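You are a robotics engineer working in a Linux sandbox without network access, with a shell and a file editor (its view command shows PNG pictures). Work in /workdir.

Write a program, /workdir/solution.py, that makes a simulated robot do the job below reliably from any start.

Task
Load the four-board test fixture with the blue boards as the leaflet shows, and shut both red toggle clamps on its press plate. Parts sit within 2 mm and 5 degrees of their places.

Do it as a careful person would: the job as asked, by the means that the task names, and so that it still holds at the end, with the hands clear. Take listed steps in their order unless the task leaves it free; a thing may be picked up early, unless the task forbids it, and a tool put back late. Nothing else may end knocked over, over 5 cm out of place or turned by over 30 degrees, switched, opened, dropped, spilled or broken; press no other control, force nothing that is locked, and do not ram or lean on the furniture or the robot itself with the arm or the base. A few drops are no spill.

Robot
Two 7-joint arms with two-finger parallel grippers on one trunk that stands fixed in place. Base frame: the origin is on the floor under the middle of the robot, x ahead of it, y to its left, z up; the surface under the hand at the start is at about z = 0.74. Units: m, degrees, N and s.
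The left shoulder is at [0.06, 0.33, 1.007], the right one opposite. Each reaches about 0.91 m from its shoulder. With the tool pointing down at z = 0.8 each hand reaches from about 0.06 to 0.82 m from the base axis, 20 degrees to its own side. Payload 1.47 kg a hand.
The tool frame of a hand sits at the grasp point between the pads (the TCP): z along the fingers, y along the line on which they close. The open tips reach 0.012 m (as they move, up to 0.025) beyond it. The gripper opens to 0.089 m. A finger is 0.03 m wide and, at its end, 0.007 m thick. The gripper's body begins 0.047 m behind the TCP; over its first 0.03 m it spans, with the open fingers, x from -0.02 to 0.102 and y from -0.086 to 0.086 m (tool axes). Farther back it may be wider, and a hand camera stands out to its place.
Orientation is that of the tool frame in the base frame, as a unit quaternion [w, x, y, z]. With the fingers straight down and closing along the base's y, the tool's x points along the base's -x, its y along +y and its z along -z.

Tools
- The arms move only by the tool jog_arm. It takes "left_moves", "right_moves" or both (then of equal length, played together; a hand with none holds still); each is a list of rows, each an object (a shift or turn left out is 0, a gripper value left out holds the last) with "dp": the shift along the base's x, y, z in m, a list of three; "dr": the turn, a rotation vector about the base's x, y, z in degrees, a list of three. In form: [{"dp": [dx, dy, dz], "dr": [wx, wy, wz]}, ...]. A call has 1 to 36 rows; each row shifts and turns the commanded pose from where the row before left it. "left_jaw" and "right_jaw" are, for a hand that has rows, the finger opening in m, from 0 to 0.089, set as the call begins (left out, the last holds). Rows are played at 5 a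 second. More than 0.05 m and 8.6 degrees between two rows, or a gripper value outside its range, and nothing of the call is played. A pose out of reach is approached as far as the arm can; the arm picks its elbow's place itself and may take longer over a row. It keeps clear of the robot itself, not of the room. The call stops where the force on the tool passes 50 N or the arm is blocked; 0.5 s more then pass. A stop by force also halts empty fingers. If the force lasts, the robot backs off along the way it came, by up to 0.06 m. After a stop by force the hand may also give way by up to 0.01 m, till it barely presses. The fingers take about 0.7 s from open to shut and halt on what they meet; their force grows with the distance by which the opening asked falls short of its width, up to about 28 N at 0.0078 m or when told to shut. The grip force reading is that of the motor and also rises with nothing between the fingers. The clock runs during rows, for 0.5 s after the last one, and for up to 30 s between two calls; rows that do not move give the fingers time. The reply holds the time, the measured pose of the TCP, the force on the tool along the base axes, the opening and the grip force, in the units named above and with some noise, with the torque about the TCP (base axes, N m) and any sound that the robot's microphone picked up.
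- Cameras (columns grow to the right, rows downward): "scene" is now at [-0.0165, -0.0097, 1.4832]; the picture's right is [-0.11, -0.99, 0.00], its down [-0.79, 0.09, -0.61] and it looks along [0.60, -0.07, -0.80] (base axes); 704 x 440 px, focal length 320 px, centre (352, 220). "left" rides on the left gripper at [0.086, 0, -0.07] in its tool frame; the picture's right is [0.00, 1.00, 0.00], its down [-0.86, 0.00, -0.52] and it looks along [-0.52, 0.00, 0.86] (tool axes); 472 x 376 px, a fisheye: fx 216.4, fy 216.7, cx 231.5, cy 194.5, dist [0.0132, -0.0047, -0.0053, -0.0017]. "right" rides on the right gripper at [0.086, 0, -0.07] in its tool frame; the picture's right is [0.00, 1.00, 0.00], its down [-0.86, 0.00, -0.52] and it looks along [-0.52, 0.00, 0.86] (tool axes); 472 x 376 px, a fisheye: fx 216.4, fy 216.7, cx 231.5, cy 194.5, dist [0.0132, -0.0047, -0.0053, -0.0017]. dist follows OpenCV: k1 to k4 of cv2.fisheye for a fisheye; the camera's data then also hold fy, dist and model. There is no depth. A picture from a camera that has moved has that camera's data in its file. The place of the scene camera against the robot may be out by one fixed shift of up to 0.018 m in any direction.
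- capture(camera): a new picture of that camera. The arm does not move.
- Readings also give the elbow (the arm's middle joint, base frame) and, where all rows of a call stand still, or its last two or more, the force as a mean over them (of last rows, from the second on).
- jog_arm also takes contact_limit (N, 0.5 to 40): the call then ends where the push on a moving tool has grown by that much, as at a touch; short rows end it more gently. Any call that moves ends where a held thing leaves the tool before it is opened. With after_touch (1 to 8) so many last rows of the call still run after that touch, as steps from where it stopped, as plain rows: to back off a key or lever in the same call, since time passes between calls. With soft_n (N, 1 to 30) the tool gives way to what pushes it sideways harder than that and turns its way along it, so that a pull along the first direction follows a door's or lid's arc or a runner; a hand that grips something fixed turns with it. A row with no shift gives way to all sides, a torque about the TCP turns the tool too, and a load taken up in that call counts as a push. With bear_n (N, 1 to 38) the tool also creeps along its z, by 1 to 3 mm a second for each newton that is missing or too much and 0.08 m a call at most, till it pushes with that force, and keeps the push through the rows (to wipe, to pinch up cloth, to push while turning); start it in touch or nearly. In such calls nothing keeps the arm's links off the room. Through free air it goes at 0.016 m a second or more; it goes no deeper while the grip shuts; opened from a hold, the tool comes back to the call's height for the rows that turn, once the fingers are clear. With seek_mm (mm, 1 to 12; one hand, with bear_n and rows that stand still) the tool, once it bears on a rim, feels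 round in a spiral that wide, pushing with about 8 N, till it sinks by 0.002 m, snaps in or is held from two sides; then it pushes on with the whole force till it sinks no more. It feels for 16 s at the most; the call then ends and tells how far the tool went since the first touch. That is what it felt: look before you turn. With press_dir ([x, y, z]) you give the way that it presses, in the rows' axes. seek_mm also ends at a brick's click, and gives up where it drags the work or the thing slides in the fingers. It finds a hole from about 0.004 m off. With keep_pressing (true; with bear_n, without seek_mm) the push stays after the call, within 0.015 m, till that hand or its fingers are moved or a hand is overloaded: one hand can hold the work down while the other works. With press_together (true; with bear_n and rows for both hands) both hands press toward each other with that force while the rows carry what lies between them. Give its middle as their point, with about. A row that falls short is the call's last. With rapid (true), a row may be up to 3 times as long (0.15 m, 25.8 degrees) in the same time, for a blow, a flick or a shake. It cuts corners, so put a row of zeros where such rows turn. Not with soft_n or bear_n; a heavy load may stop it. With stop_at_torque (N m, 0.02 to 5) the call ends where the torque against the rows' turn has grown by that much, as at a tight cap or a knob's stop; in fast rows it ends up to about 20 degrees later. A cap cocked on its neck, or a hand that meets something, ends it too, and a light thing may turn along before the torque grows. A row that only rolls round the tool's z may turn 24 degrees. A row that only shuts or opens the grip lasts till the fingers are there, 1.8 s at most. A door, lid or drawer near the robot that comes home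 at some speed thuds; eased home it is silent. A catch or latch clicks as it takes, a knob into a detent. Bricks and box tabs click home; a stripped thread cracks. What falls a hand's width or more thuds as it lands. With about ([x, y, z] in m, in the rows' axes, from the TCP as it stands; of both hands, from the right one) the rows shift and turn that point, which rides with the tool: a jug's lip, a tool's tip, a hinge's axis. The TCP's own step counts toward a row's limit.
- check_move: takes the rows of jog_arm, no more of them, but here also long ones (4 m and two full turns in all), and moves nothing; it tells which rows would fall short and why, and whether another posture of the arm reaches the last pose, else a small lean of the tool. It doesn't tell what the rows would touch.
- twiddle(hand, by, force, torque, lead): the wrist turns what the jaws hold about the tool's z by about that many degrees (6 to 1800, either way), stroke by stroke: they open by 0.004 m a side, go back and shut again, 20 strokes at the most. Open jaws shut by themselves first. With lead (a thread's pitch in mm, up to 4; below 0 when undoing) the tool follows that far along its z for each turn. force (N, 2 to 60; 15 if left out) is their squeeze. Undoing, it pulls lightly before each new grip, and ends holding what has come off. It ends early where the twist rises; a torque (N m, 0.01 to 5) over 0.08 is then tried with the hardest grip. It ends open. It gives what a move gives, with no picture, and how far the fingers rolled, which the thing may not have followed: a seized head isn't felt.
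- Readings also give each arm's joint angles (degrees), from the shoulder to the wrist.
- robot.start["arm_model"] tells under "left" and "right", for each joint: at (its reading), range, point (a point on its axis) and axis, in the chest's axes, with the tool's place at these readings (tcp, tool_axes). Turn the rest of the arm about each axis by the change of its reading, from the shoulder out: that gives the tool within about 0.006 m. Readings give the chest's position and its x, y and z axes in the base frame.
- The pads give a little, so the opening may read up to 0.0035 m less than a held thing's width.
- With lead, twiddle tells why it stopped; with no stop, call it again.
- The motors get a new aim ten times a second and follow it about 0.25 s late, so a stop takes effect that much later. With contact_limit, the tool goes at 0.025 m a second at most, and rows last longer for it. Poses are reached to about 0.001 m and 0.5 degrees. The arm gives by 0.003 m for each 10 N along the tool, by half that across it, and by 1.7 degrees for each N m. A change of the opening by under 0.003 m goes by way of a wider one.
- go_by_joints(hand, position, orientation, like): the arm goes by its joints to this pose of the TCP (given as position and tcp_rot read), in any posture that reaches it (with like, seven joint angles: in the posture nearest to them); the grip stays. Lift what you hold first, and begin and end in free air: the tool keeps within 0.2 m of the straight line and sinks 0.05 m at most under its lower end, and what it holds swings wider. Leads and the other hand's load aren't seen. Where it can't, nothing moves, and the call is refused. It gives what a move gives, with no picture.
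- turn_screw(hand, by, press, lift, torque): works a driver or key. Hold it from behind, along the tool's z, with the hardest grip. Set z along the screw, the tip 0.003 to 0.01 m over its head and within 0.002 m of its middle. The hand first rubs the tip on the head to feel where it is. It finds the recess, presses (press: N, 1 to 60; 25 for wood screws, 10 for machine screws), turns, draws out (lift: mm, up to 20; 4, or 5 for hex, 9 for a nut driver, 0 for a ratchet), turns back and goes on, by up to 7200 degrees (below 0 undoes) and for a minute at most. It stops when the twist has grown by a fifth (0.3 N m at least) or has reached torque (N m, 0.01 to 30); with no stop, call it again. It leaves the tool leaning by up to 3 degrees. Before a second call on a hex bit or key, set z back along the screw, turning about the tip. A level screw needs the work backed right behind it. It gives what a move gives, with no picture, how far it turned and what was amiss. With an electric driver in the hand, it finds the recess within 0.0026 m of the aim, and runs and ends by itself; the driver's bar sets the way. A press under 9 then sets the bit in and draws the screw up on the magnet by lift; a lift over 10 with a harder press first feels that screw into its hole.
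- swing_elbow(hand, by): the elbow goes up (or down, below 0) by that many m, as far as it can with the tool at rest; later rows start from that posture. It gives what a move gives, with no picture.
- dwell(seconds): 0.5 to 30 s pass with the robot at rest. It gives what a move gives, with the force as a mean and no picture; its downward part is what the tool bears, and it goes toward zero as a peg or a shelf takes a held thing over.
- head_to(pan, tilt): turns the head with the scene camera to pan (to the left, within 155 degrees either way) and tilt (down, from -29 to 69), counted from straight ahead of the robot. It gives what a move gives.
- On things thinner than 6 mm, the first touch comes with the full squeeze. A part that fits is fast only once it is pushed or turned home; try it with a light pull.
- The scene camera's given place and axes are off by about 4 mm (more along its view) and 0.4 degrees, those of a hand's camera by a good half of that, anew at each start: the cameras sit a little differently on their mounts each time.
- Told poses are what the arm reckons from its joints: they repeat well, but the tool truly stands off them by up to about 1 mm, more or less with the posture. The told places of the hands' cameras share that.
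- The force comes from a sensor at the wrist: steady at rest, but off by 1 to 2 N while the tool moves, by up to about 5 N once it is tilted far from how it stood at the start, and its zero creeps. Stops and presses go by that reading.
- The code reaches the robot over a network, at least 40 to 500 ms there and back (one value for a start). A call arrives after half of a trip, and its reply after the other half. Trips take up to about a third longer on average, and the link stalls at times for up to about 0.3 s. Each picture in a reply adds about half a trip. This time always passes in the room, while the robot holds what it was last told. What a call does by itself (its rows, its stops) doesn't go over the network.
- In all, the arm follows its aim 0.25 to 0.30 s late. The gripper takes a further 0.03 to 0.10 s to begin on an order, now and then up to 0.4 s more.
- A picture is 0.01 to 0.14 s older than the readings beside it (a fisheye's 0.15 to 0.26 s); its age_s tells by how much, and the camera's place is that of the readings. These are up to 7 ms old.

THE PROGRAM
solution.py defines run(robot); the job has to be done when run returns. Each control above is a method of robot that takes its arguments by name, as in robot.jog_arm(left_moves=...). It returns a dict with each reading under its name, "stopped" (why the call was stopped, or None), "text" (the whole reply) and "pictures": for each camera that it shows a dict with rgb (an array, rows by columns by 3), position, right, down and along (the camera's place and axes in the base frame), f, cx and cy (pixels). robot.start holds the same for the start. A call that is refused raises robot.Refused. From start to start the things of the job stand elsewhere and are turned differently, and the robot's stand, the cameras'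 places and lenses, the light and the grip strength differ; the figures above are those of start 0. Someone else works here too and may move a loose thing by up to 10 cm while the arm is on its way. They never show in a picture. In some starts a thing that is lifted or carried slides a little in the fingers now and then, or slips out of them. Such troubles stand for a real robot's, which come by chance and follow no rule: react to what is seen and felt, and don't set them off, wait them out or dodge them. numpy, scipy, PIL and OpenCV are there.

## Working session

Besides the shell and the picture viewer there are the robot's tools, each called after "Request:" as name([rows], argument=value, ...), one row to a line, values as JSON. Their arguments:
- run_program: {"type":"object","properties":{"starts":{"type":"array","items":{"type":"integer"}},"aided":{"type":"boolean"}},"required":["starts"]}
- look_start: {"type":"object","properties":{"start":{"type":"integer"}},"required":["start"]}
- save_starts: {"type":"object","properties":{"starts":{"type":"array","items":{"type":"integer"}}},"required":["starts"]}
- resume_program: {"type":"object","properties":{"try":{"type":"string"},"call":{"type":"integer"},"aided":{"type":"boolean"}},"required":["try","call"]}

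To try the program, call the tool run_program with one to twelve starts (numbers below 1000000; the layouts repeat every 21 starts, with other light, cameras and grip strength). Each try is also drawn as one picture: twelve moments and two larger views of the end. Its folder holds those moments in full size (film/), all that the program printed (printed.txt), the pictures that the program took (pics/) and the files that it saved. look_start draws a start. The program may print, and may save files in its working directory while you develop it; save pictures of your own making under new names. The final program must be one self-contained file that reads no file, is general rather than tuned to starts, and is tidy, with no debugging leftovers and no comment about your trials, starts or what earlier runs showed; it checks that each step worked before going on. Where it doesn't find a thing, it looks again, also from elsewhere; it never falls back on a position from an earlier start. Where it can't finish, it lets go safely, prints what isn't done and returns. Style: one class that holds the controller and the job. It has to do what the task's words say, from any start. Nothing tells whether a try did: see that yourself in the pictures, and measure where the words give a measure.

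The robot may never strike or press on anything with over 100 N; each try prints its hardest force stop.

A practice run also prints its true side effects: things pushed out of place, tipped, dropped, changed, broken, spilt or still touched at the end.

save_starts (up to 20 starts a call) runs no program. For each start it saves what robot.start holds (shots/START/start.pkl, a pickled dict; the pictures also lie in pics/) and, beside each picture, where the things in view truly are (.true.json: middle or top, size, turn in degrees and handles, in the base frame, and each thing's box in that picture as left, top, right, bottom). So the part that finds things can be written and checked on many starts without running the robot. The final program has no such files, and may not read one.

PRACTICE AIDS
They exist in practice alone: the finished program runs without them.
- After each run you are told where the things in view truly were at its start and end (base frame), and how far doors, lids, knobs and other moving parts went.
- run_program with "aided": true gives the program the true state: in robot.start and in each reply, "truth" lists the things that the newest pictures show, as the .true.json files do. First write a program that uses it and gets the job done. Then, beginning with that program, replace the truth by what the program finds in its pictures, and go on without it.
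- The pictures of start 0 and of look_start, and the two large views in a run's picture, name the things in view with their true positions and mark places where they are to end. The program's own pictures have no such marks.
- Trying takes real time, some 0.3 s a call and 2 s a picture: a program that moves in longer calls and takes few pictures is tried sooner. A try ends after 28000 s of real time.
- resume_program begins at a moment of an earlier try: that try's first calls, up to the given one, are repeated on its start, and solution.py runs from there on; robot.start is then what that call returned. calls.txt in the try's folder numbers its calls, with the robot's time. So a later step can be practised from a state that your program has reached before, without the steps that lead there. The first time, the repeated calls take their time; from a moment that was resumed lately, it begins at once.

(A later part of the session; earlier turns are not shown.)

```bash
cd /workdir && cat src/d_arm.py src/e_find.py
```

```text
# ------------------------------------------------------------------ the arms

def make_arm(description, chest):
    axes = unit(np.array(description['axis'], float)) @ chest[:3, :3].T
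    points = apply(chest, description['point'])
    return SimpleNamespace(
        at=np.radians(description['at']), limits=np.radians(description['range']), axes=axes, points=points,
        cross=np.cross(np.eye(3), axes[:, None]), shoulder=points[0],
        tool=chest @ pose(description['tcp'], np.array(description['tool_axes'], float).T))


def forward(arm, joints):
    """For rows of joint angles: the tool's poses, and the axes and points of the joints."""
    frames = np.tile(np.eye(4), (len(joints), 1, 1))
    axes, points = np.zeros((2, len(joints), 7, 3))
    for k in range(7):
        axes[:, k] = frames[:, :3, :3] @ arm.axes[k]
        points[:, k] = frames[:, :3, :3] @ arm.points[k] + frames[:, :3, 3]
        angle, cross = (joints[:, k] - arm.at[k])[:, None, None], arm.cross[k]
        step = np.tile(np.eye(4), (len(joints), 1, 1))
        step[:, :3, :3] += np.sin(angle) * cross + (1 - np.cos(angle)) * (cross @ cross)
        step[:, :3, 3] = arm.points[k] - step[:, :3, :3] @ arm.points[k]
        frames = frames @ step
    return frames @ arm.tool, axes, points


def nudge(arm, joints, targets, free=np.ones(7)):
    """The least step of the free joints (radians) toward the poses, and how far off the tool was before it."""
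    frames, axes, points = forward(arm, joints)
    spin = Rotation.from_matrix(targets[:, :3, :3] @ frames[:, :3, :3].transpose(0, 2, 1)).as_rotvec()
    miss = np.c_[targets[:, :3, 3] - frames[:, :3, 3], 0.3 * spin]
    slope = np.concatenate([np.cross(axes, frames[:, None, :3, 3] - points), 0.3 * axes], 2) * free[:, None]
    step = (slope @ np.linalg.solve(slope.transpose(0, 2, 1) @ slope + 1e-4 * np.eye(6), miss[..., None]))[..., 0]
    return step / np.maximum(1, np.abs(step).max(1, keepdims=True) / 0.4), np.linalg.norm(miss, axis=1)


def leeway(arm, joints):
    """How far the joints stay within their comfortable bounds (degrees), and the links off the room (mm)."""
    elbow, _, wrist, flange = np.moveaxis(forward(arm, np.radians(joints))[2][:, 3:], 1, 0)
    links = np.stack([(elbow + 3 * wrist) / 4, wrist, (wrist + flange) / 2, flange], 1)
    peaks = np.linalg.norm(links[:, :, None] - arm.peaks, axis=-1).min((1, 2))
    room = np.c_[elbow[:, 1] - arm.fence - 0.135, wrist[:, 1] - arm.fence - 0.115, peaks - 0.092,
                 wrist[:, 2] - BENCH_HEIGHT - 0.11]
    return np.c_[joints[:, 3] - 35, 160 - joints[:, 3], 100 - np.abs(joints[:, 4]), joints[:, 5] - 5,
                 166 - np.abs(joints[:, 6]), 100 - np.abs(joints[:, 0]), 1000 * room]


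def solve(arm, targets, slack=0):
    """Joint angles (degrees) that reach the poses with the elbow up, and their strain (inf: out of bounds)."""
    targets = np.asarray(targets)
    wrists = targets[:, :3, 3] - 0.25 * targets[:, :3, 2] - arm.shoulder
    joints = np.tile(np.radians([0.0, 20, 0, 95, 0, 65, 0]), (len(targets), 1))
    joints[:, 0] = np.arctan2(wrists[:, 1], wrists[:, 0]) * np.sign(arm.axes[0, 2])
    local = np.einsum('nji,nj->ni', forward(arm, joints)[0][:, :3, :3], targets[:, :3, 0])
    joints[:, 6] = np.arctan2(local[:, 1], local[:, 0]) * np.sign(arm.axes[6] @ arm.tool[:3, 2])
    for _ in range(18):
        step, miss = nudge(arm, joints, targets, np.arange(7) != 2)
        joints += step
        joints[:, 3] = np.clip(joints[:, 3], np.radians(28), np.radians(175))
    joints = (np.degrees(joints) + 180) % 360 - 180
    spare = leeway(arm, joints)
    strain = (np.clip(1 - spare / 25, 0, None) ** 2).sum(1)
    return joints, np.where((miss < 5e-4) & (spare.min(1) > -slack), strain, np.inf)


def follow(arm, joints, tools):
    """The joint angles (degrees) through which the robot, moving them as little as it can, takes the tool."""
    joints, result = np.radians([joints]), []
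    for tool in tools:
        for _ in range(3):
            joints = joints + nudge(arm, joints, tool[None])[0]
        result.append(np.degrees(joints[0]))
    return np.array(result)


def unfold(arm, tools, level):
    """Tool poses, turned by level, as rows of position, tilt (a rotation vector) and roll the way the wrist can go."""
    frames = np.array(tools) @ level
    axes = np.cross(-UP, frames[:, :3, 2])
    tilts = unit(axes) * np.arctan2(np.linalg.norm(axes, axis=1), -frames[:, 2, 2])[:, None]
    rest = DOWN[:3, :3] @ Rotation.from_rotvec(-tilts).as_matrix() @ frames[:, :3, :3]
    rolls = np.arctan2(rest[:, 1, 0], rest[:, 0, 0])
    wrist = np.radians(solve(arm, tools)[0][:, 6]) * np.sign(arm.axes[6] @ arm.tool[:3, 2])
    rolls += 2 * np.pi * np.round((wrist - wrist[0] - rolls + rolls[0]) / (2 * np.pi))
    return np.c_[frames[:, :3, 3], tilts, rolls]


def stretch(first, last, level, step, degrees):
    """Evenly spaced tool poses from after the first unfolded pose to the last."""
    change = last - first
    angle = np.degrees(np.linalg.norm(change[3:6]) + abs(change[6]))
    count = int(np.ceil(max(np.linalg.norm(change[:3]) / step, angle / degrees, 1e-6)))
    states = first + np.outer(np.arange(1, count + 1) / count, change)
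    frames = np.tile(np.eye(4), (count, 1, 1))
    frames[:, :3, 3] = states[:, :3]
    frames[:, :3, :3] = (Rotation.from_rotvec(states[:, 3:6]).as_matrix() @ DOWN[:3, :3]
                         @ Rotation.from_rotvec(states[:, 6:] * UP).as_matrix())
    return list(frames @ level.T)


# ------------------------------------------------------------------ keeping clear

HOVER = 0.045
CORNERS = np.array([(x, y, z) for x in SIDES for y in SIDES for z in SIDES], float)
EXITS = [UP] + [UP + slope * turn('z', a)[:3, 0] for slope in (0.35, 0.8) for a in range(0, 360, 45)]


def solid(boxes, wire=False):
    """Boxes as arrays, with their corners or, for a wire frame, with points along their edges too."""
    points = [apply(middle, CORNERS * half) for middle, half in boxes]
    if wire:
        points += [apply(middle, outline(box(*half), ANY, 0.01)[:, :3]) for middle, half in boxes]
    points = np.vstack(points)
    return SimpleNamespace(into=np.array([inverse(middle)[:3] for middle, _ in boxes]).transpose(1, 0, 2),
                           halves=np.array([half for _, half in boxes], np.float32).T[..., None],
                           points=np.vstack([points.T, np.ones(len(points))]).astype(np.float32))


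def distance(body, frame, other):
    """The least distance, along a box's axes, from the body's points at this pose to the other's boxes."""
    local = ((other.into.reshape(-1, 4) @ frame).astype(np.float32) @ body.points).reshape(3, -1, body.points.shape[1])
    local = np.abs(local, out=local)
    local -= other.halves
    return float(local.max(0).min())


def clearance(tool, body, room):
    return min(distance(body, tool, room), distance(room, inverse(tool), body))


def underside(frame, body):
    return (frame[2] @ body.points).min()


def tightness(spare):
    return 2.5 * max(0, 1 - spare / 0.008) ** 2 if spare > 0.001 else np.inf


def under(point, boxes, margin):
    """Whether the point, seen from above, lies in one of the boxes."""
    return hidden(np.array([point - UP * 0.3]), point + UP * 0.1, placed(np.eye(4), boxes, margin))[0]


def gripper(width, load=()):
    return solid([*finger_boxes(width), *PALM, *WRIST, *load], wire=True)


def open_exits(arm, tool):
    """The ways up from the pose along which the arm stays within its bounds."""
    strains = solve(arm, [shift(*way * HOVER) @ tool for way in EXITS], slack=6)[1]
    return [way for way, strain in zip(EXITS, strains) if np.isfinite(strain)] or EXITS


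def way_out(tool, body, room, rise, exits=EXITS):
    """The steepest way up from the pose that stays clear: its direction, and its least clearance."""
    best = UP, -np.inf
    for way in exits:
        spare = np.inf
        for height in np.arange(0.015, rise + 0.01, 0.015):
            spare = min(spare, clearance(shift(*way * height) @ tool, body, room))
            if spare < best[1]:
                break
        if spare > best[1] + 0.001:
            best = way, spare
        if spare > 0.008:
            break
    return best


def route(arm, start, goal, body, room, floor, in_hand=None, pace=0.035, detour=None):
    """The lowest clear way between two poses that stays above the floor, as rows of poses; None if there is none.

    A held thing that is level at both ends stays level. The detour is a shift to begin with, if that is possible.
    """
    level = np.eye(4)
    if in_hand is not None and max(lean(start @ in_hand), lean(goal @ in_hand)) < 20:
        level = pose(rotation=in_hand[:3, :3]) @ DOWN
    ends = [(end[:3, 3], clearance(end, body, room) - 0.001) for end in (start, goal)]
    lowest = floor + max(end[2, 3] - underside(end, body) for end in (start, goal))
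    first, last = unfold(arm, [start, goal], level)
    outs = [way_out(end, body, room, 0.12, open_exits(arm, end))[0] for end in (start, goal)]
    front = np.array([-0.12, 0, 0, 0, 0, 0, 0])
    excused = 0 if np.isfinite(solve(arm, [start], slack=4)[1][0]) else 6

    def clear(a, b, margin):
        return all(clearance(tool, body, room) > min(
            margin, *(spare + max(0, np.linalg.norm(tool[:2, 3] - at[:2]) - 0.03) / 10 for at, spare in ends))
            for tool in stretch(a, b, level, 0.012, 7))

    def ways():
        near = (np.abs(last - first) < (0.05, 0.05, 1, 0.5, 0.5, 1, 0.7)).all()
        if near or (detour is None and min(first[2], last[2]) > lowest):
            yield first, last
        for height in lowest + np.array([0, 0.015, 0.03, 0.05, 0.07, 0.1, 0.13, 0.17, 0.22]):
            a, b = (end + np.r_[out * max(height - end[2], 0), 0, 0, 0, 0] for end, out in zip((first, last), outs))
            if detour is not None:
                yield first, a, a + np.r_[detour, 0, 0, 0, 0], b, last
                yield first, a, np.r_[a[:3] + detour, b[3:]], b, last
            for middle in ([], [np.r_[a[:3], b[3:]]], [b + front], [a + front], [a + front, b + front]):
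                yield first, a, *middle, b, last

    for margin, way in ((margin, way) for margin in (0.012, 0.006, 0.003) for way in ways()):
        legs = [(a, b) for a, b in zip(way, way[1:]) if np.abs(b - a).max() > 1e-4]
        if all(clear(a, b, margin) for a, b in legs):
            rows = [tool for a, b in legs for tool in stretch(a, b, level, pace, 8) + stretch(b, b, level, 1, 1)] + [goal]
            joints, strain = solve(arm, rows[min(excused, len(rows) - 1):], slack=8)
            if np.isfinite(strain).all() and np.abs(np.diff(joints, axis=0)).max(initial=0) < 45:
                return rows
    return None


def viewpoint(point, away, spin):
    """The tool's pose with this orientation that shows the point in the free part of its camera's picture."""
    return shift(*point - apply(spin @ CAMERA, away * unit(np.array([0, -0.22, 1])))) @ spin


# ------------------------------------------------------------------ finding the parts

LYING = (0.01, 0.01, 0.002, 0.5, 0.5, 5)
LOOSE = (0.01, 0.01, 0.008, 10, 10, 5)
TUMBLED = (0.015, 0.015, 0.015, 12, 12, 8)
STANDING = (0.003, 0.003, 0.001, 0.2, 0.2, 2)
FIXED = (0.0015, 0.0015, 0.0007, 0.15, 0.15, 0.4)
IN_HAND = (0.003, 0.003, 0.003, 4, 4, 3)
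UPRIGHT = (0.002, 0.002, 0.0003, 0.1, 0.1, 0.01)
FALLEN = (0.004, 0.004, 0.006, 4, 4, 0.01)
PINCHED = (0.0002, 0.001, 0.002, 2, 0.2, 0.01)
SWUNG = (0.001, 0.0005, 0.0002, 0.3, 1.5, 0.01)
CELL = 0.003


def plan_view(view, height):
    """The picture as a map of the plane at this height: its points, and its colours against those of the mat."""
    points = np.stack(np.meshgrid(np.arange(0.1, 1.0, CELL), np.arange(-0.8, 0.8, CELL), [height]), -1)[:, :, 0]
    pixels = project(view, points)
    inside = in_picture(view, pixels)
    colours = sample(view.rgb, pixels)
    green = inside & (2 * colours[..., 1] - colours[..., 0] - colours[..., 2] > 0.12)
    mat = np.median(colours[green], 0) if green.any() else np.ones(3)
    return points, np.where(inside[..., None], colours / mat, 1.0)


def spread(mask, size):
    return cv2.GaussianBlur(mask.astype(np.float32), (0, 0), size / CELL)


def colour_spots(model, view, height):
    """Places at this height where the colours suggest the part, the likeliest first."""
    points, colours = plan_view(view, height)
    red, green, blue = np.moveaxis(colours / (colours.mean(2, keepdims=True) + 0.1), 2, 0)
    light = colours.mean(2)
    if model is BOARD:
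        mask = ndimage.binary_closing((blue - green > 0.2) & (blue - red > 0.1), np.ones((11, 11)))
        score = spread(mask, 0.016) - spread(mask, 0.05)
    elif model is NEST:
        brown = (red - green > 0.35) & (red - blue > 0.35)
        score = 3 * spread((light < 0.6) & (red - blue < 0.3), 0.012) * (spread(brown, 0.035) - 0.3)
    elif model is PLATE:
        pale = (blue - green > 0.04) & (blue - red > -0.04) & (blue - green < 0.3) & (light > 0.7)
        score = 4 * spread(light < 0.7, 0.018) * (spread(pale, 0.035) - 0.2)
    elif model is HOLDER:
        score = spread(light < 0.7, 0.016) - 1.5 * spread(light < 0.7, 0.05)
    else:
        redness = np.maximum(red - green - np.maximum(green - blue, 0), 0)
        score = spread(redness, 0.005) - spread(redness, 0.02)
    peaks = (score == ndimage.maximum_filter(score, 15)) & (score > 0.1)
    spots = points[peaks][np.argsort(-score[peaks])]
    return spots[in_sight(view, spots)]


def settle(model, guesses, views, radius, freedom, blockers=(), tries=3, reaches=(3, 3, 2, 2, 1.5), besides=()):
    """The best fit near the guessed poses that is none of the poses besides."""
    def new(frame):
        return all(gap(frame, other)[0] > 0.008 for other in besides)

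    starts = [frame for _, frame in sweep(model, guesses, views, radius, blockers) if new(frame)][:tries]
    fits = [fit(model, frame, views, freedom, reaches, blockers) for frame in starts]
    return max((found for found in fits if new(found.frame)), key=lambda found: found.quality,
               default=SimpleNamespace(frame=guesses[0], quality=0.0, count=0))


def settle_tumbled(model, spot, view, blockers, besides):
    """The best fit of a part that may lie tilted and on other things, on the line of sight to a spot on the bench."""
    def varied(frame, rises, tilts, turns):
        mark = apply(frame, model.mark * UP)
        sight = view.frame[:3, 3] - mark
        leans = [shift()] + [turn('z', a) @ turn('x', tilt) @ turn('z', -a)
                             for tilt, step in tilts for a in range(0, 360, step)]
        return [shift(*mark + sight * rise / sight[2]) @ tilted @ pose(rotation=frame[:3, :3]) @ turn('z', a)
                @ shift(z=-model.mark) for rise in rises for tilted in leans for a in turns]

    guesses = varied(shift(*spot), (0.005, 0.03, 0.055), ((20, 60), (42, 30)), range(0, 360, 15))
    best = settle(model, guesses, [view], 0.026, TUMBLED, blockers, 12, (8, 6, 4, 3, 3, 2, 2, 1.5), besides)
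    for _ in range(2):
        guesses = varied(best.frame, (-0.012, 0, 0.012), ((8, 60),), (-5, 0, 5))
        found = settle(model, guesses, [view], 0.01, TUMBLED, blockers, 5, (4, 3, 3, 2, 2, 1.5), besides)
        best = max(best, found, key=lambda result: result.quality)
    return best


def swung_post(frame, view):
    """The pose of a held post, swung in the fingers so that its end lies on the outermost edge of a darker shape."""
    shade = np.log(cv2.GaussianBlur(view.rgb.mean(2), (0, 0), 0.8) + 0.01)[..., None]

    def swung(swing, skew):
        return frame @ shift(z=0.058) @ turn('y', swing) @ turn('x', skew) @ shift(z=-0.058)

    def steps(guess):
        """How much darker it is inside the post's end, and inside the two sides near it."""
        edges, pixels, across = visible_edges(POST, guess, view)
        if len(edges) < 4:
            return np.zeros(3)
        inside, outside, near, far = (sample(shade, pixels + t * across)[:, 0] for t in (-1.2, 1.2, 2, 4.4))
        end, side = edges[:, 2] < 0.001, (edges[:, 5] > 0.9) & (edges[:, 2] < 0.025)
        return np.array([(outside - inside)[part].mean() - max(0, (far - near)[part].mean()) if part.sum() > 3 else 0
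                         for part in (end, side & (edges[:, 1] > 0), side & (edges[:, 1] < 0))])

    swings = np.arange(-15, 15.1, 0.5)
    ends = np.array([max(steps(swung(swing, skew))[0] for skew in (-3, 0, 3)) for swing in swings])
    lengths = np.array([np.linalg.norm(np.subtract(*project(view, apply(swung(swing, 0), [0 * UP, 0.066 * UP]))))
                        for swing in swings])
    shown = lengths * ((ends == ndimage.maximum_filter1d(ends, 7)) & (ends > 0.05))
    if shown.max() < 5:
        return swung(swings[np.argmin(np.abs(swings) + 20 * (lengths > 3))], 0)
    guesses = [swung(swings[shown.argmax()] + more, skew) for more in (-0.5, 0, 0.5) for skew in np.arange(-6, 6.1, 0.5)]
    best = max(guesses, key=lambda guess: np.tanh(steps(guess) / 0.2).sum())
    return fit(POST, best, [view], SWUNG, (1.5, 1.5)).frame


def changed(before, after, points):
    """How surely the colour at these points differs between two pictures from one place, from 0 to 1."""
    old, new = (cv2.GaussianBlur(view.rgb, (0, 0), 1) for view in (before, after))
    slope = np.linalg.norm(np.gradient(old, axis=(0, 1)), axis=(0, 3))
    old, new = sample(np.dstack([old, slope]), project(before, points)), sample(new, project(after, points))
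    return np.clip((np.linalg.norm(new - old[:, :3], axis=1) - 0.6 * old[:, 3] - 0.06) / 0.12, 0, 1)


def change_at(points, pairs, screens, explained):
    """How well the pairs of views agree that something new is at each point, apart from the explained boxes."""
    changes = np.array([changed(before, after, points) * in_picture(after, project(after, points))
                        for before, after in pairs])
    some, result = changes.max(0) > 0.2, np.zeros(len(points))
    shows = np.array([in_sight(after, points[some], screens)
                      & ~hidden(2 * points[some] - after.frame[:3, 3], after.frame[:3, 3], explained)
                      for _, after in pairs])
    result[some] = (changes[:, some] * shows).sum(0) / (1 + shows.sum(0))
    return result


def post_leads(pairs, near, ground, screens, explained, step=0.005):
    """Yields, place by place and the likeliest first, poses of a post that fit what has changed within the pairs."""
    ticks = np.arange(-0.35, 0.35, step)
    grid = np.stack(np.meshgrid(near[0] + ticks, near[1] + ticks, BENCH_HEIGHT + np.arange(0, 0.11, step),
                                indexing='ij'), -1)
    volume = change_at(grid.reshape(-1, 3), pairs, screens, explained).reshape(grid.shape[:3])
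    volume *= 1 - np.linalg.norm((grid - near)[..., :2], axis=-1)
    ends = ground(grid[:, :, 0].reshape(-1, 3)) + 0.005 * UP
    ways = [UP] + [(turn('z', a) @ turn('y', tilt))[:3, 2] for tilt in (90, 70, 50) for a in range(0, 360, 10)]
    while True:
        leads = []
        for way in ways:
            spots = ends[:, None] + np.outer(np.linspace(0.002, 0.066, 9), way)
            score = ndimage.map_coordinates(volume, (spots - grid[0, 0, 0]).T / step, order=1).mean(0)
            score -= 0.05 * (0.1 < way[2] < 0.9)
            leads += [(score[k], post_along(ends[k] + way * (POST_LENGTH / 2 - 0.005 * way[2]), way))
                      for k in np.argpartition(-score, 3)[:3]]
        leads = [frame for _, frame in sorted(leads, key=lambda lead: -lead[0])]
        place = post_middle(leads[0])
        leads = [frame for frame in leads if np.linalg.norm(post_middle(frame) - place) < 0.03]
        yield leads[:20] + [frame for frame in leads[20:] if lean(frame) < 1][:1]
        volume[np.linalg.norm(grid - place, axis=-1) < 0.04] *= 0.3


def is_steel(frame, views, screens):
    """Whether the body of a post at this pose shows in the views, and is neither brown nor blue."""
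    axis = apply(frame, np.outer(np.linspace(0.005, 0.062, 20), UP))
    colours = np.vstack([sample(view.rgb, project(view, axis))[in_sight(view, axis, screens)] for view in views])
    return len(colours) > 10 and -0.35 < np.median(colours[:, 0] - colours[:, 2]) < 0.28
```

```bash
cd /workdir && sed -n 1,470p src/f_job.py
```

```text
# ------------------------------------------------------------------ the controller and the job

HANDS = ('left', 'right')
WIDE = 0.089
CLOSE_UP = 0.14
MOST_STEPS, MOST_TROUBLES = 100, 20
TRIALS = [shift()] * 3 + [shift(*size * turn('z', a)[:2, 0]) for size in (0.0013, 0.0026) for a in (0, 180, 90, 270)]
PARKING = {hand: shift(0.34, side * 0.35, 1.06) @ turn('x', 180) for hand, side in zip(HANDS, (1, -1))}
ROUND_THE_BENCH = [(0, -0.22), (-0.28, -0.25), (-0.42, -0.1), (-0.27, 0.03), (0, 0), (0.27, 0.05), (0.42, -0.1),
                   (0.28, -0.25)]


class FixtureLoader:
    """Loads the fixture with one hand at a time while the other is parked. A step that fails raises RuntimeError."""

    def __init__(self, robot):
        self.robot, self.readings = robot, robot.start
        chest = pose(robot.start['chest position'], np.array(robot.start['chest axes'], float).T)
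        self.arms = {hand: make_arm(robot.start['arm_model'][hand], chest) for hand in HANDS}
        self.mounts = {camera: np.eye(4) for camera in (*HANDS, 'scene')}
        self.aims = {hand: self.tool(hand) for hand in HANDS}
        self.heard = ''
        self.hand = None
        self.held = None
        self.fixture = None
        self.fixture_by = {}
        self.levers = {side: CLAMP_OPEN for side in SIDES}
        self.things = []
        self.lost = []
        self.overviews = {}
        self.head_view = None
        self.references = []
        self.surveyed = []
        self.inspected = True

    # ---- readings and moves

    def call(self, control, **arguments):
        try:
            reply = getattr(self.robot, control)(**arguments)
        except self.robot.Refused as refusal:
            raise RuntimeError(f'{control} was refused: {refusal}') from refusal
        if 'left_position' in reply:
            self.readings = reply
        self.heard += str(reply.get('heard', ''))
        return reply

    def tool(self, hand=None):
        hand = hand or self.hand
        w, x, y, z = self.readings[f'{hand}_tcp_rot']
        return pose(self.readings[f'{hand}_position'], Rotation.from_quat((x, y, z, w)).as_matrix())

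    def width(self, hand=None):
        return self.readings[f'{hand or self.hand}_grip_width']

    def force(self):
        return np.array(self.readings[f'{self.hand}_contact_force'], float)

    def joints(self):
        return np.array(self.readings[f'{self.hand}_joint angles'], float)

    def play(self, poses, jaw=None, **options):
        """Moves the working hand through the poses, one a row; tells why it stopped early, or None.

        Rows count from the commanded pose, which is tracked here: it is steadier than the measured one.
        """
        hand = self.hand
        if jaw is not None:
            options[f'{hand}_jaw'] = jaw
        for first in range(0, len(poses), 36):
            part = poses[first:first + 36]
            options[f'{hand}_moves'] = [{'dp': (b[:3, 3] - a[:3, 3]).tolist(), 'dr': rotation_between(a, b).tolist()}
                                        for a, b in zip([self.aims[hand], *part], part)]
            stopped = self.call('jog_arm', **options)['stopped']
            astray = stopped or 'bear_n' in options or gap(part[-1], self.tool())[0] > 0.01
            self.aims[hand] = self.tool() if astray else part[-1]
            if self.held and self.width() < self.held.grasp.width - 0.007:
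                thing, self.held = self.held, None
                thing.frame = self.tool() @ thing.in_hand
                self.lose(thing)
                raise RuntimeError(f'the {thing.model.name} slipped out of the fingers')
            if astray:
                return stopped or 'it fell short'
        return None

    def move(self, *goals, step=0.02, **options):
        """Moves the working hand on straight lines through the goals, with a short rest at each."""
        poses = []
        for a, b in zip([self.aims[self.hand], *goals], goals):
            count = int(np.ceil(max(gap(a, b)[0] / step, gap(a, b)[1] / 5, 1e-6)))
            poses += [blend(a, b, (k + 1) / count) for k in range(count)] + [b]
        return self.play(poses, **options)

    def set_jaw(self, opening):
        self.play([self.aims[self.hand]] * 2, opening)

    def trim(self):
        """Lets the next move make up for a part of what the tool stands off its commanded pose."""
        self.aims[self.hand] = blend(self.aims[self.hand], self.tool(), 0.5)

    def raise_elbow(self):
        self.call('swing_elbow', hand=self.hand, by=0.15)
        self.aims[self.hand] = self.tool()

    def reset_posture(self, hand):
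        x, y, z, w = Rotation.from_matrix(PARKING[hand][:3, :3]).as_quat()
        self.call('go_by_joints', hand=hand, position=PARKING[hand][:3, 3].tolist(), orientation=[w, x, y, z],
                  like=solve(self.arm(hand), [PARKING[hand]])[0][0].tolist())
        self.aims[hand] = self.tool(hand)

    def use(self, hand):
        """Makes this the working hand (or none), after parking the one that worked before."""
        if self.hand not in (hand, None):
            self.travel(PARKING[self.hand], WIDE)
            if np.abs(solve(self.arm(), [PARKING[self.hand]])[0][0] - self.joints()).max() > 20:
                self.reset_posture(self.hand)
        self.hand = hand
        if hand in self.fixture_by:
            self.adopt(self.fixture_by[hand])

    def adopt(self, fixture):
        """Takes this as the fixture's pose and moves all that is known along: each arm reckons a little differently."""
        for thing in (*self.things, self.head_view):
            thing.frame = fixture @ inverse(self.fixture) @ thing.frame
        self.fixture, self.mounts['scene'] = fixture, inverse(self.head_view.told) @ self.head_view.frame

    # ---- what is in the way

    def known(self, model):
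        return [thing for thing in self.things if thing.model is model]

    def on_fixture(self, thing):
        return clearance(thing.frame, solid(thing.model.bulk, wire=True), solid(placed(self.fixture, [LOAD_SPACE]))) < 0

    def clamps(self, without=None):
        boxes = []
        for side, angle in self.levers.items():
            boxes += clamp_boxes(side, angle < CLAMP_OPEN / 2)
            if side != without:
                boxes += placed(lever_frame(side, angle), LEVER.bulk)
        return placed(self.fixture, boxes)

    def bulks(self, without=None):
        return [body for thing in self.things if thing is not without for body in placed(thing.frame, thing.model.bulk)]

    def room(self, hand, without=None, lever=None):
        parked = placed(PARKING[HANDS[hand == 'left']], [box(0.13, 0.13, (-0.45, 0.04))])
        return solid(placed(self.fixture, STATION) + self.clamps(lever) + self.bulks(without or self.held) + parked)

    def arm(self, hand=None):
        """The hand's arm, with the fence and the tops of the things that its links have to keep off."""
        fence, peaks = -1.0, np.zeros((1, 3))
        if self.fixture is not None:
            fence = apply(self.fixture, (FENCE_DISTANCE, 0, 0))[1]
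            peaks = np.array([apply(middle, half * UP) for middle, half in self.clamps() + self.bulks(self.held)])
        return SimpleNamespace(**vars(self.arms[hand or self.hand]), fence=fence, peaks=peaks)

    def screens(self, thing=None):
        """The boxes that may hide this thing, or the fixture, from a camera."""
        return self.clamps() + placed(self.fixture, [box(0.158, 0.083, (-FIXTURE_HEIGHT, -0.002))]) + self.bulks(thing)

    def floor(self):
        """The height above which a hand travels; it is greater while a part may stand anywhere."""
        return self.fixture[2, 3] + (0.085 if self.lost else 0.033)

    def way(self, hand, start, goal, width, thing=None, in_hand=None):
        """Rows of poses for this hand with this load, or None. A post is not carried along the fixture's back edge."""
        arm, room = self.arm(hand), self.room(hand, thing)
        if thing is None:
            return route(arm, start, goal, gripper(width), room, self.floor())
        behind = (inverse(self.fixture) @ start)[1, 3] - BUSHES[0][1]
        detour = -behind * self.fixture[:3, 1] if thing.model is POST and behind > 0.015 else None
        return route(arm, start, goal, gripper(width, placed(in_hand, thing.model.bulk)), room, self.floor(), in_hand,
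                     0.01 if thing.model is POST else 0.02, detour)

    def travel(self, goal, jaw=None):
        """Takes the working hand round everything to the goal, raising its elbow where that would stray."""
        hand, arm = self.hand, self.arm()
        rows = self.way(hand, self.aims[hand], goal, max(self.width(), jaw or 0), self.held,
                        self.held and self.held.in_hand)
        if rows is None:
            raise RuntimeError(f'the {hand} hand has no clear way')

        def easy_rows():
            return np.r_[leeway(arm, follow(arm, self.joints(), rows)).min(1) < -10, True].argmax()

        while rows:
            if easy_rows() < min(len(rows), 3):
                self.raise_elbow()
            count = max(1, easy_rows())
            stopped = self.play(rows[:count], jaw)
            if stopped:
                raise RuntimeError(f'the {hand} hand did not get there: {stopped}')
            rows = rows[count:]
        now, upright = leeway(arm, np.array([self.joints(), solve(arm, [goal])[0][0]])).min(1)
        if now < min(10, upright - 10):
            self.raise_elbow()
        if gap(self.tool(), goal)[0] > 0.006:
            raise RuntimeError(f'the {hand} hand did not get there')
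        self.trim()

    # ---- looking

    def view_of(self, camera, picture):
        blockers = []
        for hand in HANDS:
            own = finger_boxes(self.width(hand)) + PALM
            blockers += placed(self.tool(hand), own if hand == camera else own + WRIST, 0.0015)
        return make_view(picture, self.mounts[camera], blockers)

    def capture(self, camera=None):
        camera = camera or self.hand
        if self.held:
            self.held.frame = self.tool() @ self.held.in_hand
        return self.view_of(camera, self.call('capture', camera=camera)['pictures'][camera])

    def look_at(self, point, distance, hands=HANDS, unlike=(), slant=0):
        """A picture of the point from the easiest free place that differs from those of the given views."""
        options, body = [], gripper(WIDE)
        floor, screens = self.floor() if distance > CLOSE_UP else BENCH_HEIGHT, self.screens()
        aways = [distance] if distance > CLOSE_UP else distance + 0.025 * np.arange(4)
        leans = [(0, tilt) for tilt in (-15, 0, 15, 30, 45)]
        leans += [(swing, tilt) for swing in (-70, -35, 35, 70) for tilt in (20, 40) if slant]
        for hand in hands:
            arm, room = self.arm(hand), self.room(hand)
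            outward = heading(pose(rotation=np.outer(point - arm.shoulder, (1, 0, 0))))
            tools = [viewpoint(point, away, turn('z', outward + swing) @ turn('y', 180 - tilt) @ turn('z', roll))
                     for away in aways for swing, tilt in leans for roll in range(30, 331, 30)]
            for tool, strain in zip(tools, solve(arm, tools)[1]):
                if np.isfinite(strain) and clearance(tool, body, room) > 0.018 and underside(tool, body) > floor:
                    eye, (way, angle) = tool @ CAMERA, gap(self.tool(hand), tool)
                    steepness = np.degrees(np.arccos(unit(eye[:3, 3] - point)[2])) - slant
                    cost = strain + 2 * way + angle / 200 + (steepness / (25 if slant else 45)) ** 2
                    cost += 0.7 * (hand != self.hand) + 3 * hidden(point[None] + 0.02 * UP, eye[:3, 3], screens)[0]
                    cost += 30 * (np.linalg.norm(eye[:3, 3] - point) - distance)
                    for apart, turned in (gap(eye, view.frame) for view in unlike):
                        cost += 6 * max(0, 1 - apart / distance) if slant else 3 * (turned < 75 and apart < 0.8 * distance)
                    options.append((cost, hand, tool))
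        for _, hand, tool in sorted(options, key=lambda option: option[0])[:10]:
            if self.way(hand, self.tool(hand), tool, WIDE):
                self.use(hand)
                self.travel(tool, WIDE)
                return self.capture()
        return None

    def look_round(self, point, distance, slant, hands=HANDS):
        """Up to three pictures of the point, from different sides and at about this slant."""
        views = []
        for _ in range(3):
            views += filter(None, [self.look_at(point, distance, hands, views, slant)])
        return views

    def find_fixture(self):
        """Finds the fixture roughly by its two red levers."""
        for pan, tilt in ((0, 48), (-12, 40), (12, 40), (0, 58)):
            self.call('head_to', pan=pan, tilt=tilt)
            view = self.capture('scene')
            grip = apply(lever_frame(1, CLAMP_OPEN), 0.0625 * UP)
            spots = colour_spots(LEVER, view, FIXTURE_TOP + grip[2])[:14]
            fits = []
            for left, right in ((a, b) for a in spots for b in spots if abs(a[1] - b[1] - 2 * grip[0]) < 0.04):
                angle = np.degrees(np.arctan2(*(right - left)[1::-1]))
                guesses = [shift(*(left + right)[:2] / 2, FIXTURE_TOP) @ turn('z', angle + a) for a in range(-4, 5, 2)]
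                fits.append(settle(FIXTURE, guesses, [view], 0.02, LYING))
            best = max(fits, key=lambda found: found.quality, default=None)
            if best and best.quality > 0.3:
                self.fixture, self.head_view = best.frame, view
                return
        raise RuntimeError('the fixture was not found')

    def find_leaflet(self, views):
        """Finds the leaflet that stands behind the fixture, so as to keep clear of it."""
        self.things = [thing for thing in self.things if thing.model is not LEAFLET]
        guesses = [self.fixture @ shift(x, 0.125, -FIXTURE_HEIGHT) @ turn('z', angle)
                   for x in np.arange(-0.16, 0.17, 0.08) for angle in range(-10, 11, 2)]
        found = settle(LEAFLET, guesses, views, 0.042, LYING, self.screens())
        self.things.append(SimpleNamespace(model=LEAFLET, frame=found.frame, seat=None))

    def calibrate(self, hand):
        """Measures the fixture from several sides, and with it the true place of the hand's camera on its mount."""
        views, places = [], []
        for away in (0.26, 0.2, 0.24, 0.28, 0.22, 0.25):
            view = self.look_at(self.fixture[:3, 3], away, [hand], views)
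            if view is None:
                continue
            guesses = [self.fixture @ turn('z', angle) for angle in range(-3, 4)]
            found = settle(FIXTURE, guesses, [view], 0.016 if views else 0.03, (0.01, 0.01, 0.01, 0.5, 0.5, 3), tries=5)
            if found.quality < 0.75:
                continue
            if not views:
                self.adopt(shift(*found.frame[:2, 3], FIXTURE_TOP) @ turn('z', heading(found.frame)))
            views.append(view)
            places.append(found.frame[:3, 3] - self.fixture[:3, 3])
            if len(views) >= 3:
                slopes = np.vstack([np.c_[np.eye(3)[:, :2], -view.told[:3, :3]] for view in views])
                x, y, *mount = np.linalg.solve(slopes.T @ slopes + 0.03 * np.eye(5), slopes.T @ np.ravel(places))
                for view in views:
                    view.frame = view.told @ pose(mount)
                found = fit(FIXTURE, shift(x, y) @ self.fixture, views, (0.005, 0.005, 3e-5, 0.005, 0.005, 1),
                            (3, 3, 2, 2, 1.5), mount_freedom=(0.004, 0.004, 0.004, 0.5, 0.5, 0.5))
                if found.quality > 0.85:
                    self.adopt(found.frame)
                    self.fixture_by[hand], self.mounts[hand] = found.frame, pose(mount) @ found.mount
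                    for view in views:
                        view.frame = view.told @ self.mounts[hand]
                    return views
        raise RuntimeError(f'the {hand} camera does not show the fixture clearly')

    # ---- searching for parts

    def lose(self, thing):
        self.things = [other for other in self.things if other is not thing]
        self.lost.append(thing)

    def note(self, model, frame):
        """Adds a thing that was found; the posts come with their holder."""
        self.things.append(SimpleNamespace(model=model, frame=frame, seat=None))
        if len(self.known(model)) == model.count:
            self.lost = [thing for thing in self.lost if thing.model is not model]
        if model is HOLDER:
            for socket in SOCKETS:
                self.note(POST, frame @ socket)

    def leads(self, model, view, level):
        """Places this high above the bench where the view suggests a part of this kind; those not yet taken first."""
        height = self.fixture[2, 3] - FIXTURE_HEIGHT + level
        spots = colour_spots(model, view, height + model.mark)
        spots = spots[~hidden(spots, view.frame[:3, 3], [*self.clamps(), *placed(self.known(LEAFLET)[0].frame, LEAFLET.bulk)])]
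        spots = spots[(np.abs(apply(inverse(self.fixture @ BENCH[0]), spots)[:, :2]) < BENCH[1][:2]).all(1)]
        taken = [body for thing in self.known(model) for body in placed(thing.frame, model.bulk, 0.006)]
        order = np.argsort(hidden(spots - (view.frame[:3, 3] - spots) / 3, view.frame[:3, 3], taken), kind='stable')
        return spots[order] - model.mark * UP

    def accept(self, model, found):
        if found.quality > 0.55 and found.count > 40 and lean(found.frame) < 70:
            self.note(model, found.frame)

    def spot(self, view, models=(BOARD, NEST, PLATE, HOLDER)):
        """Notes the parts of these kinds that the view shows lying flat on the bench and that were not known."""
        for model in models:
            for place in self.leads(model, view, 0)[:8] if len(self.known(model)) < model.count else ():
                taken = [body for thing in self.known(model) for body in placed(thing.frame, model.bulk)]
                taken += [] if model is BOARD else placed(self.fixture, STATION[1:]) + self.bulks()
                if len(self.known(model)) < model.count and not under(place, taken, 0.006):
                    self.accept(model, settle(model, [shift(*place) @ turn('z', a) for a in model.turns], [view], 0.024,
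                                              LOOSE if model is BOARD else LYING, self.screens(),
                                              besides=[thing.frame for thing in self.known(model)]))

    def spot_tumbled(self, view, model, near):
        """Notes a part of this kind that the view shows near this place, however it lies."""
        spots = [spot for spot in self.leads(model, view, 0) if np.linalg.norm(spot[:2] - near[:2]) < 0.2]
        screens = self.clamps() + placed(self.fixture, [box(0.158, 0.083, (-FIXTURE_HEIGHT, -0.002))])
        for spot in spots[:2]:
            if len(self.known(model)) < model.count:
                self.accept(model, settle_tumbled(model, spot, view, screens, [t.frame for t in self.known(model)]))

    def search(self, model):
        """Looks for the missing parts of this kind: where they were last, where the head sees some, then all over."""
        last = [np.r_[thing.frame[:2, 3], BENCH_HEIGHT + 0.02] for thing in self.lost if thing.model is model][-1:]

        def places():
            yield from last * 2
            self.use(None)
            yield from self.leads(model, self.capture('scene'), 0)[:4]
            yield from apply(self.fixture, [(x, y, -FIXTURE_HEIGHT) for x, y in ROUND_THE_BENCH])

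        views = []
        for place in places() if len(self.known(model)) < model.count else ():
            view = self.look_at(place, 0.26, unlike=views[-1:])
            if view:
                views.append(view)
                self.spot(view)
                if last or len(views) > 4:
                    self.spot_tumbled(view, model, place)
            if len(self.known(model)) == model.count:
                break

    def ground(self, points):
        """The points of the bench or of the fixture's top that lie under these."""
        beside = (np.abs(apply(inverse(self.fixture), points)[..., :2]) > BODY[1][:2] - 0.003).any(-1)
        return points * (1, 1, 0) + np.multiply.outer(self.fixture[2, 3] - FIXTURE_HEIGHT * beside, UP)

    def post_holes(self):
        """The poses of a post in the holder's sockets and in the bushes."""
        return ([holder.frame @ socket for holder in self.known(HOLDER) for socket in SOCKETS]
                + [self.fixture @ seat for seat in POST.seats])

    def examine_post(self, guesses):
        """Looks from close by for a post at about these poses, and notes it if it is there."""
        middle = post_middle(guesses[0])
        thing = SimpleNamespace(model=POST, frame=guesses[0], seat=None)
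        self.things.append(thing)
        try:
            views = self.look_round(middle, CLOSE_UP, 45 - lean(guesses[0]) / 3.6)
        finally:
            self.things.pop()
        guesses = guesses + [hole for hole in self.post_holes() if gap(hole, guesses[0])[0] < 0.03]
        guesses += [frame @ END_FOR_END for frame in guesses if lean(frame) > 45]
        found = views and settle(POST, guesses, views, 0.014, FALLEN, self.screens(), 6, (4, 3, 3, 2, 2, 1.5),
                                 [post.frame for post in self.known(POST)])
        if not found or found.quality < 0.38 or found.count < 40 or not is_steel(found.frame, views, self.screens()):
            return
        middle, way = post_middle(found.frame), found.frame[:3, 2]
        holes = [k for k, hole in enumerate(self.post_holes()) if np.linalg.norm(post_middle(hole) - middle) < 0.004]
        if lean(found.frame) < 10:
            self.note(POST, self.post_holes()[holes[0]] if holes else shift(*self.ground(middle)))
            self.things[-1].seat = holes[0] - len(SOCKETS) if holes and holes[0] >= len(SOCKETS) else None
        elif abs(way[2]) < 0.12 and middle[2] - self.ground(middle)[2] < 0.011:
            self.note(POST, post_along(self.ground(middle) + 0.005 * UP, unit(way * (1, 1, 0))))
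        else:
            self.note(POST, found.frame)

    def look_again(self):
        """Takes the pictures of the survey anew; gives pairs of the old and the new one."""
        pairs = []
        self.use('right')
        for before in self.references:
            if self.way(self.hand, self.tool(), before.told @ inverse(CAMERA), WIDE):
                self.travel(before.told @ inverse(CAMERA), WIDE)
                pairs.append((before, self.capture()))
        self.use(None)
        return pairs + [(self.head_view, self.capture('scene'))]

    def moved_since_survey(self):
        """The boxes in which things were at the survey and are no longer, or the other way round."""
        now = [(thing.model, thing.frame) for thing in self.things]
        return [body for these, those in ((now, self.surveyed), (self.surveyed, now)) for model, frame in these
                if not any(kind is model and gap(frame, other)[0] < 0.005 for kind, other in those)
                for body in placed(frame, model.bulk, 0.0025)]

    def search_post(self):
        """Looks for a lost post: where it last lay, in the empty holes, and where the scene has changed."""
        posts = [post.frame for post in self.known(POST)]
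        last = [thing.frame for thing in self.lost if thing.model is POST][-1]

        def leads():
            if underside(last, solid(POST.bulk)) < self.ground(post_middle(last))[2] + 0.008:
                yield [last]
            pairs = self.look_again()
            for hole in self.post_holes():
                if all(gap(hole, post)[0] > 0.008 for post in posts) and fit(
                        POST, hole, [after for _, after in pairs], FIXED, (2, 1.5), self.screens()).quality > 0.4:
                    yield [hole]
            yield from post_leads(pairs, post_middle(last), self.ground, self.screens(), self.moved_since_survey())

        for _, guesses in zip(range(6), leads()):
            self.examine_post(guesses)
            if len(self.known(POST)) > len(posts):
                break

    # ---- checking the parts

    def measure(self, thing, view, freedom, radius, changes=(np.eye(4),)):
        """The thing's pose in the view, near where it is thought to be; None if it does not show there."""
        guesses = [thing.frame @ change for change in changes]
        found = settle(thing.model, guesses, [view], radius, freedom, self.screens(thing))
        return found.frame if found.quality > 0.5 and found.count > 20 else None

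    def shows_post(self, post, view):
        return bool(view) and fit(POST, post.frame, [view], FIXED, (2, 1.5), self.screens(post)).quality > 0.45

    def seats_in(self, model, view):
        """The seats for this kind of part as the view shows them, else as last seen; the boards' go with the nest."""
        base = self.known(NEST)[0] if model is BOARD else SimpleNamespace(model=FIXTURE, frame=self.fixture)
        found = settle(base.model, [base.frame], [view], 0.003, FIXED, self.screens(base))
        return [(found if found.quality > 0.5 and found.quality * found.count > 20 else base).frame @ seat for seat in model.seats]

    def check_seat(self, thing, view):
```

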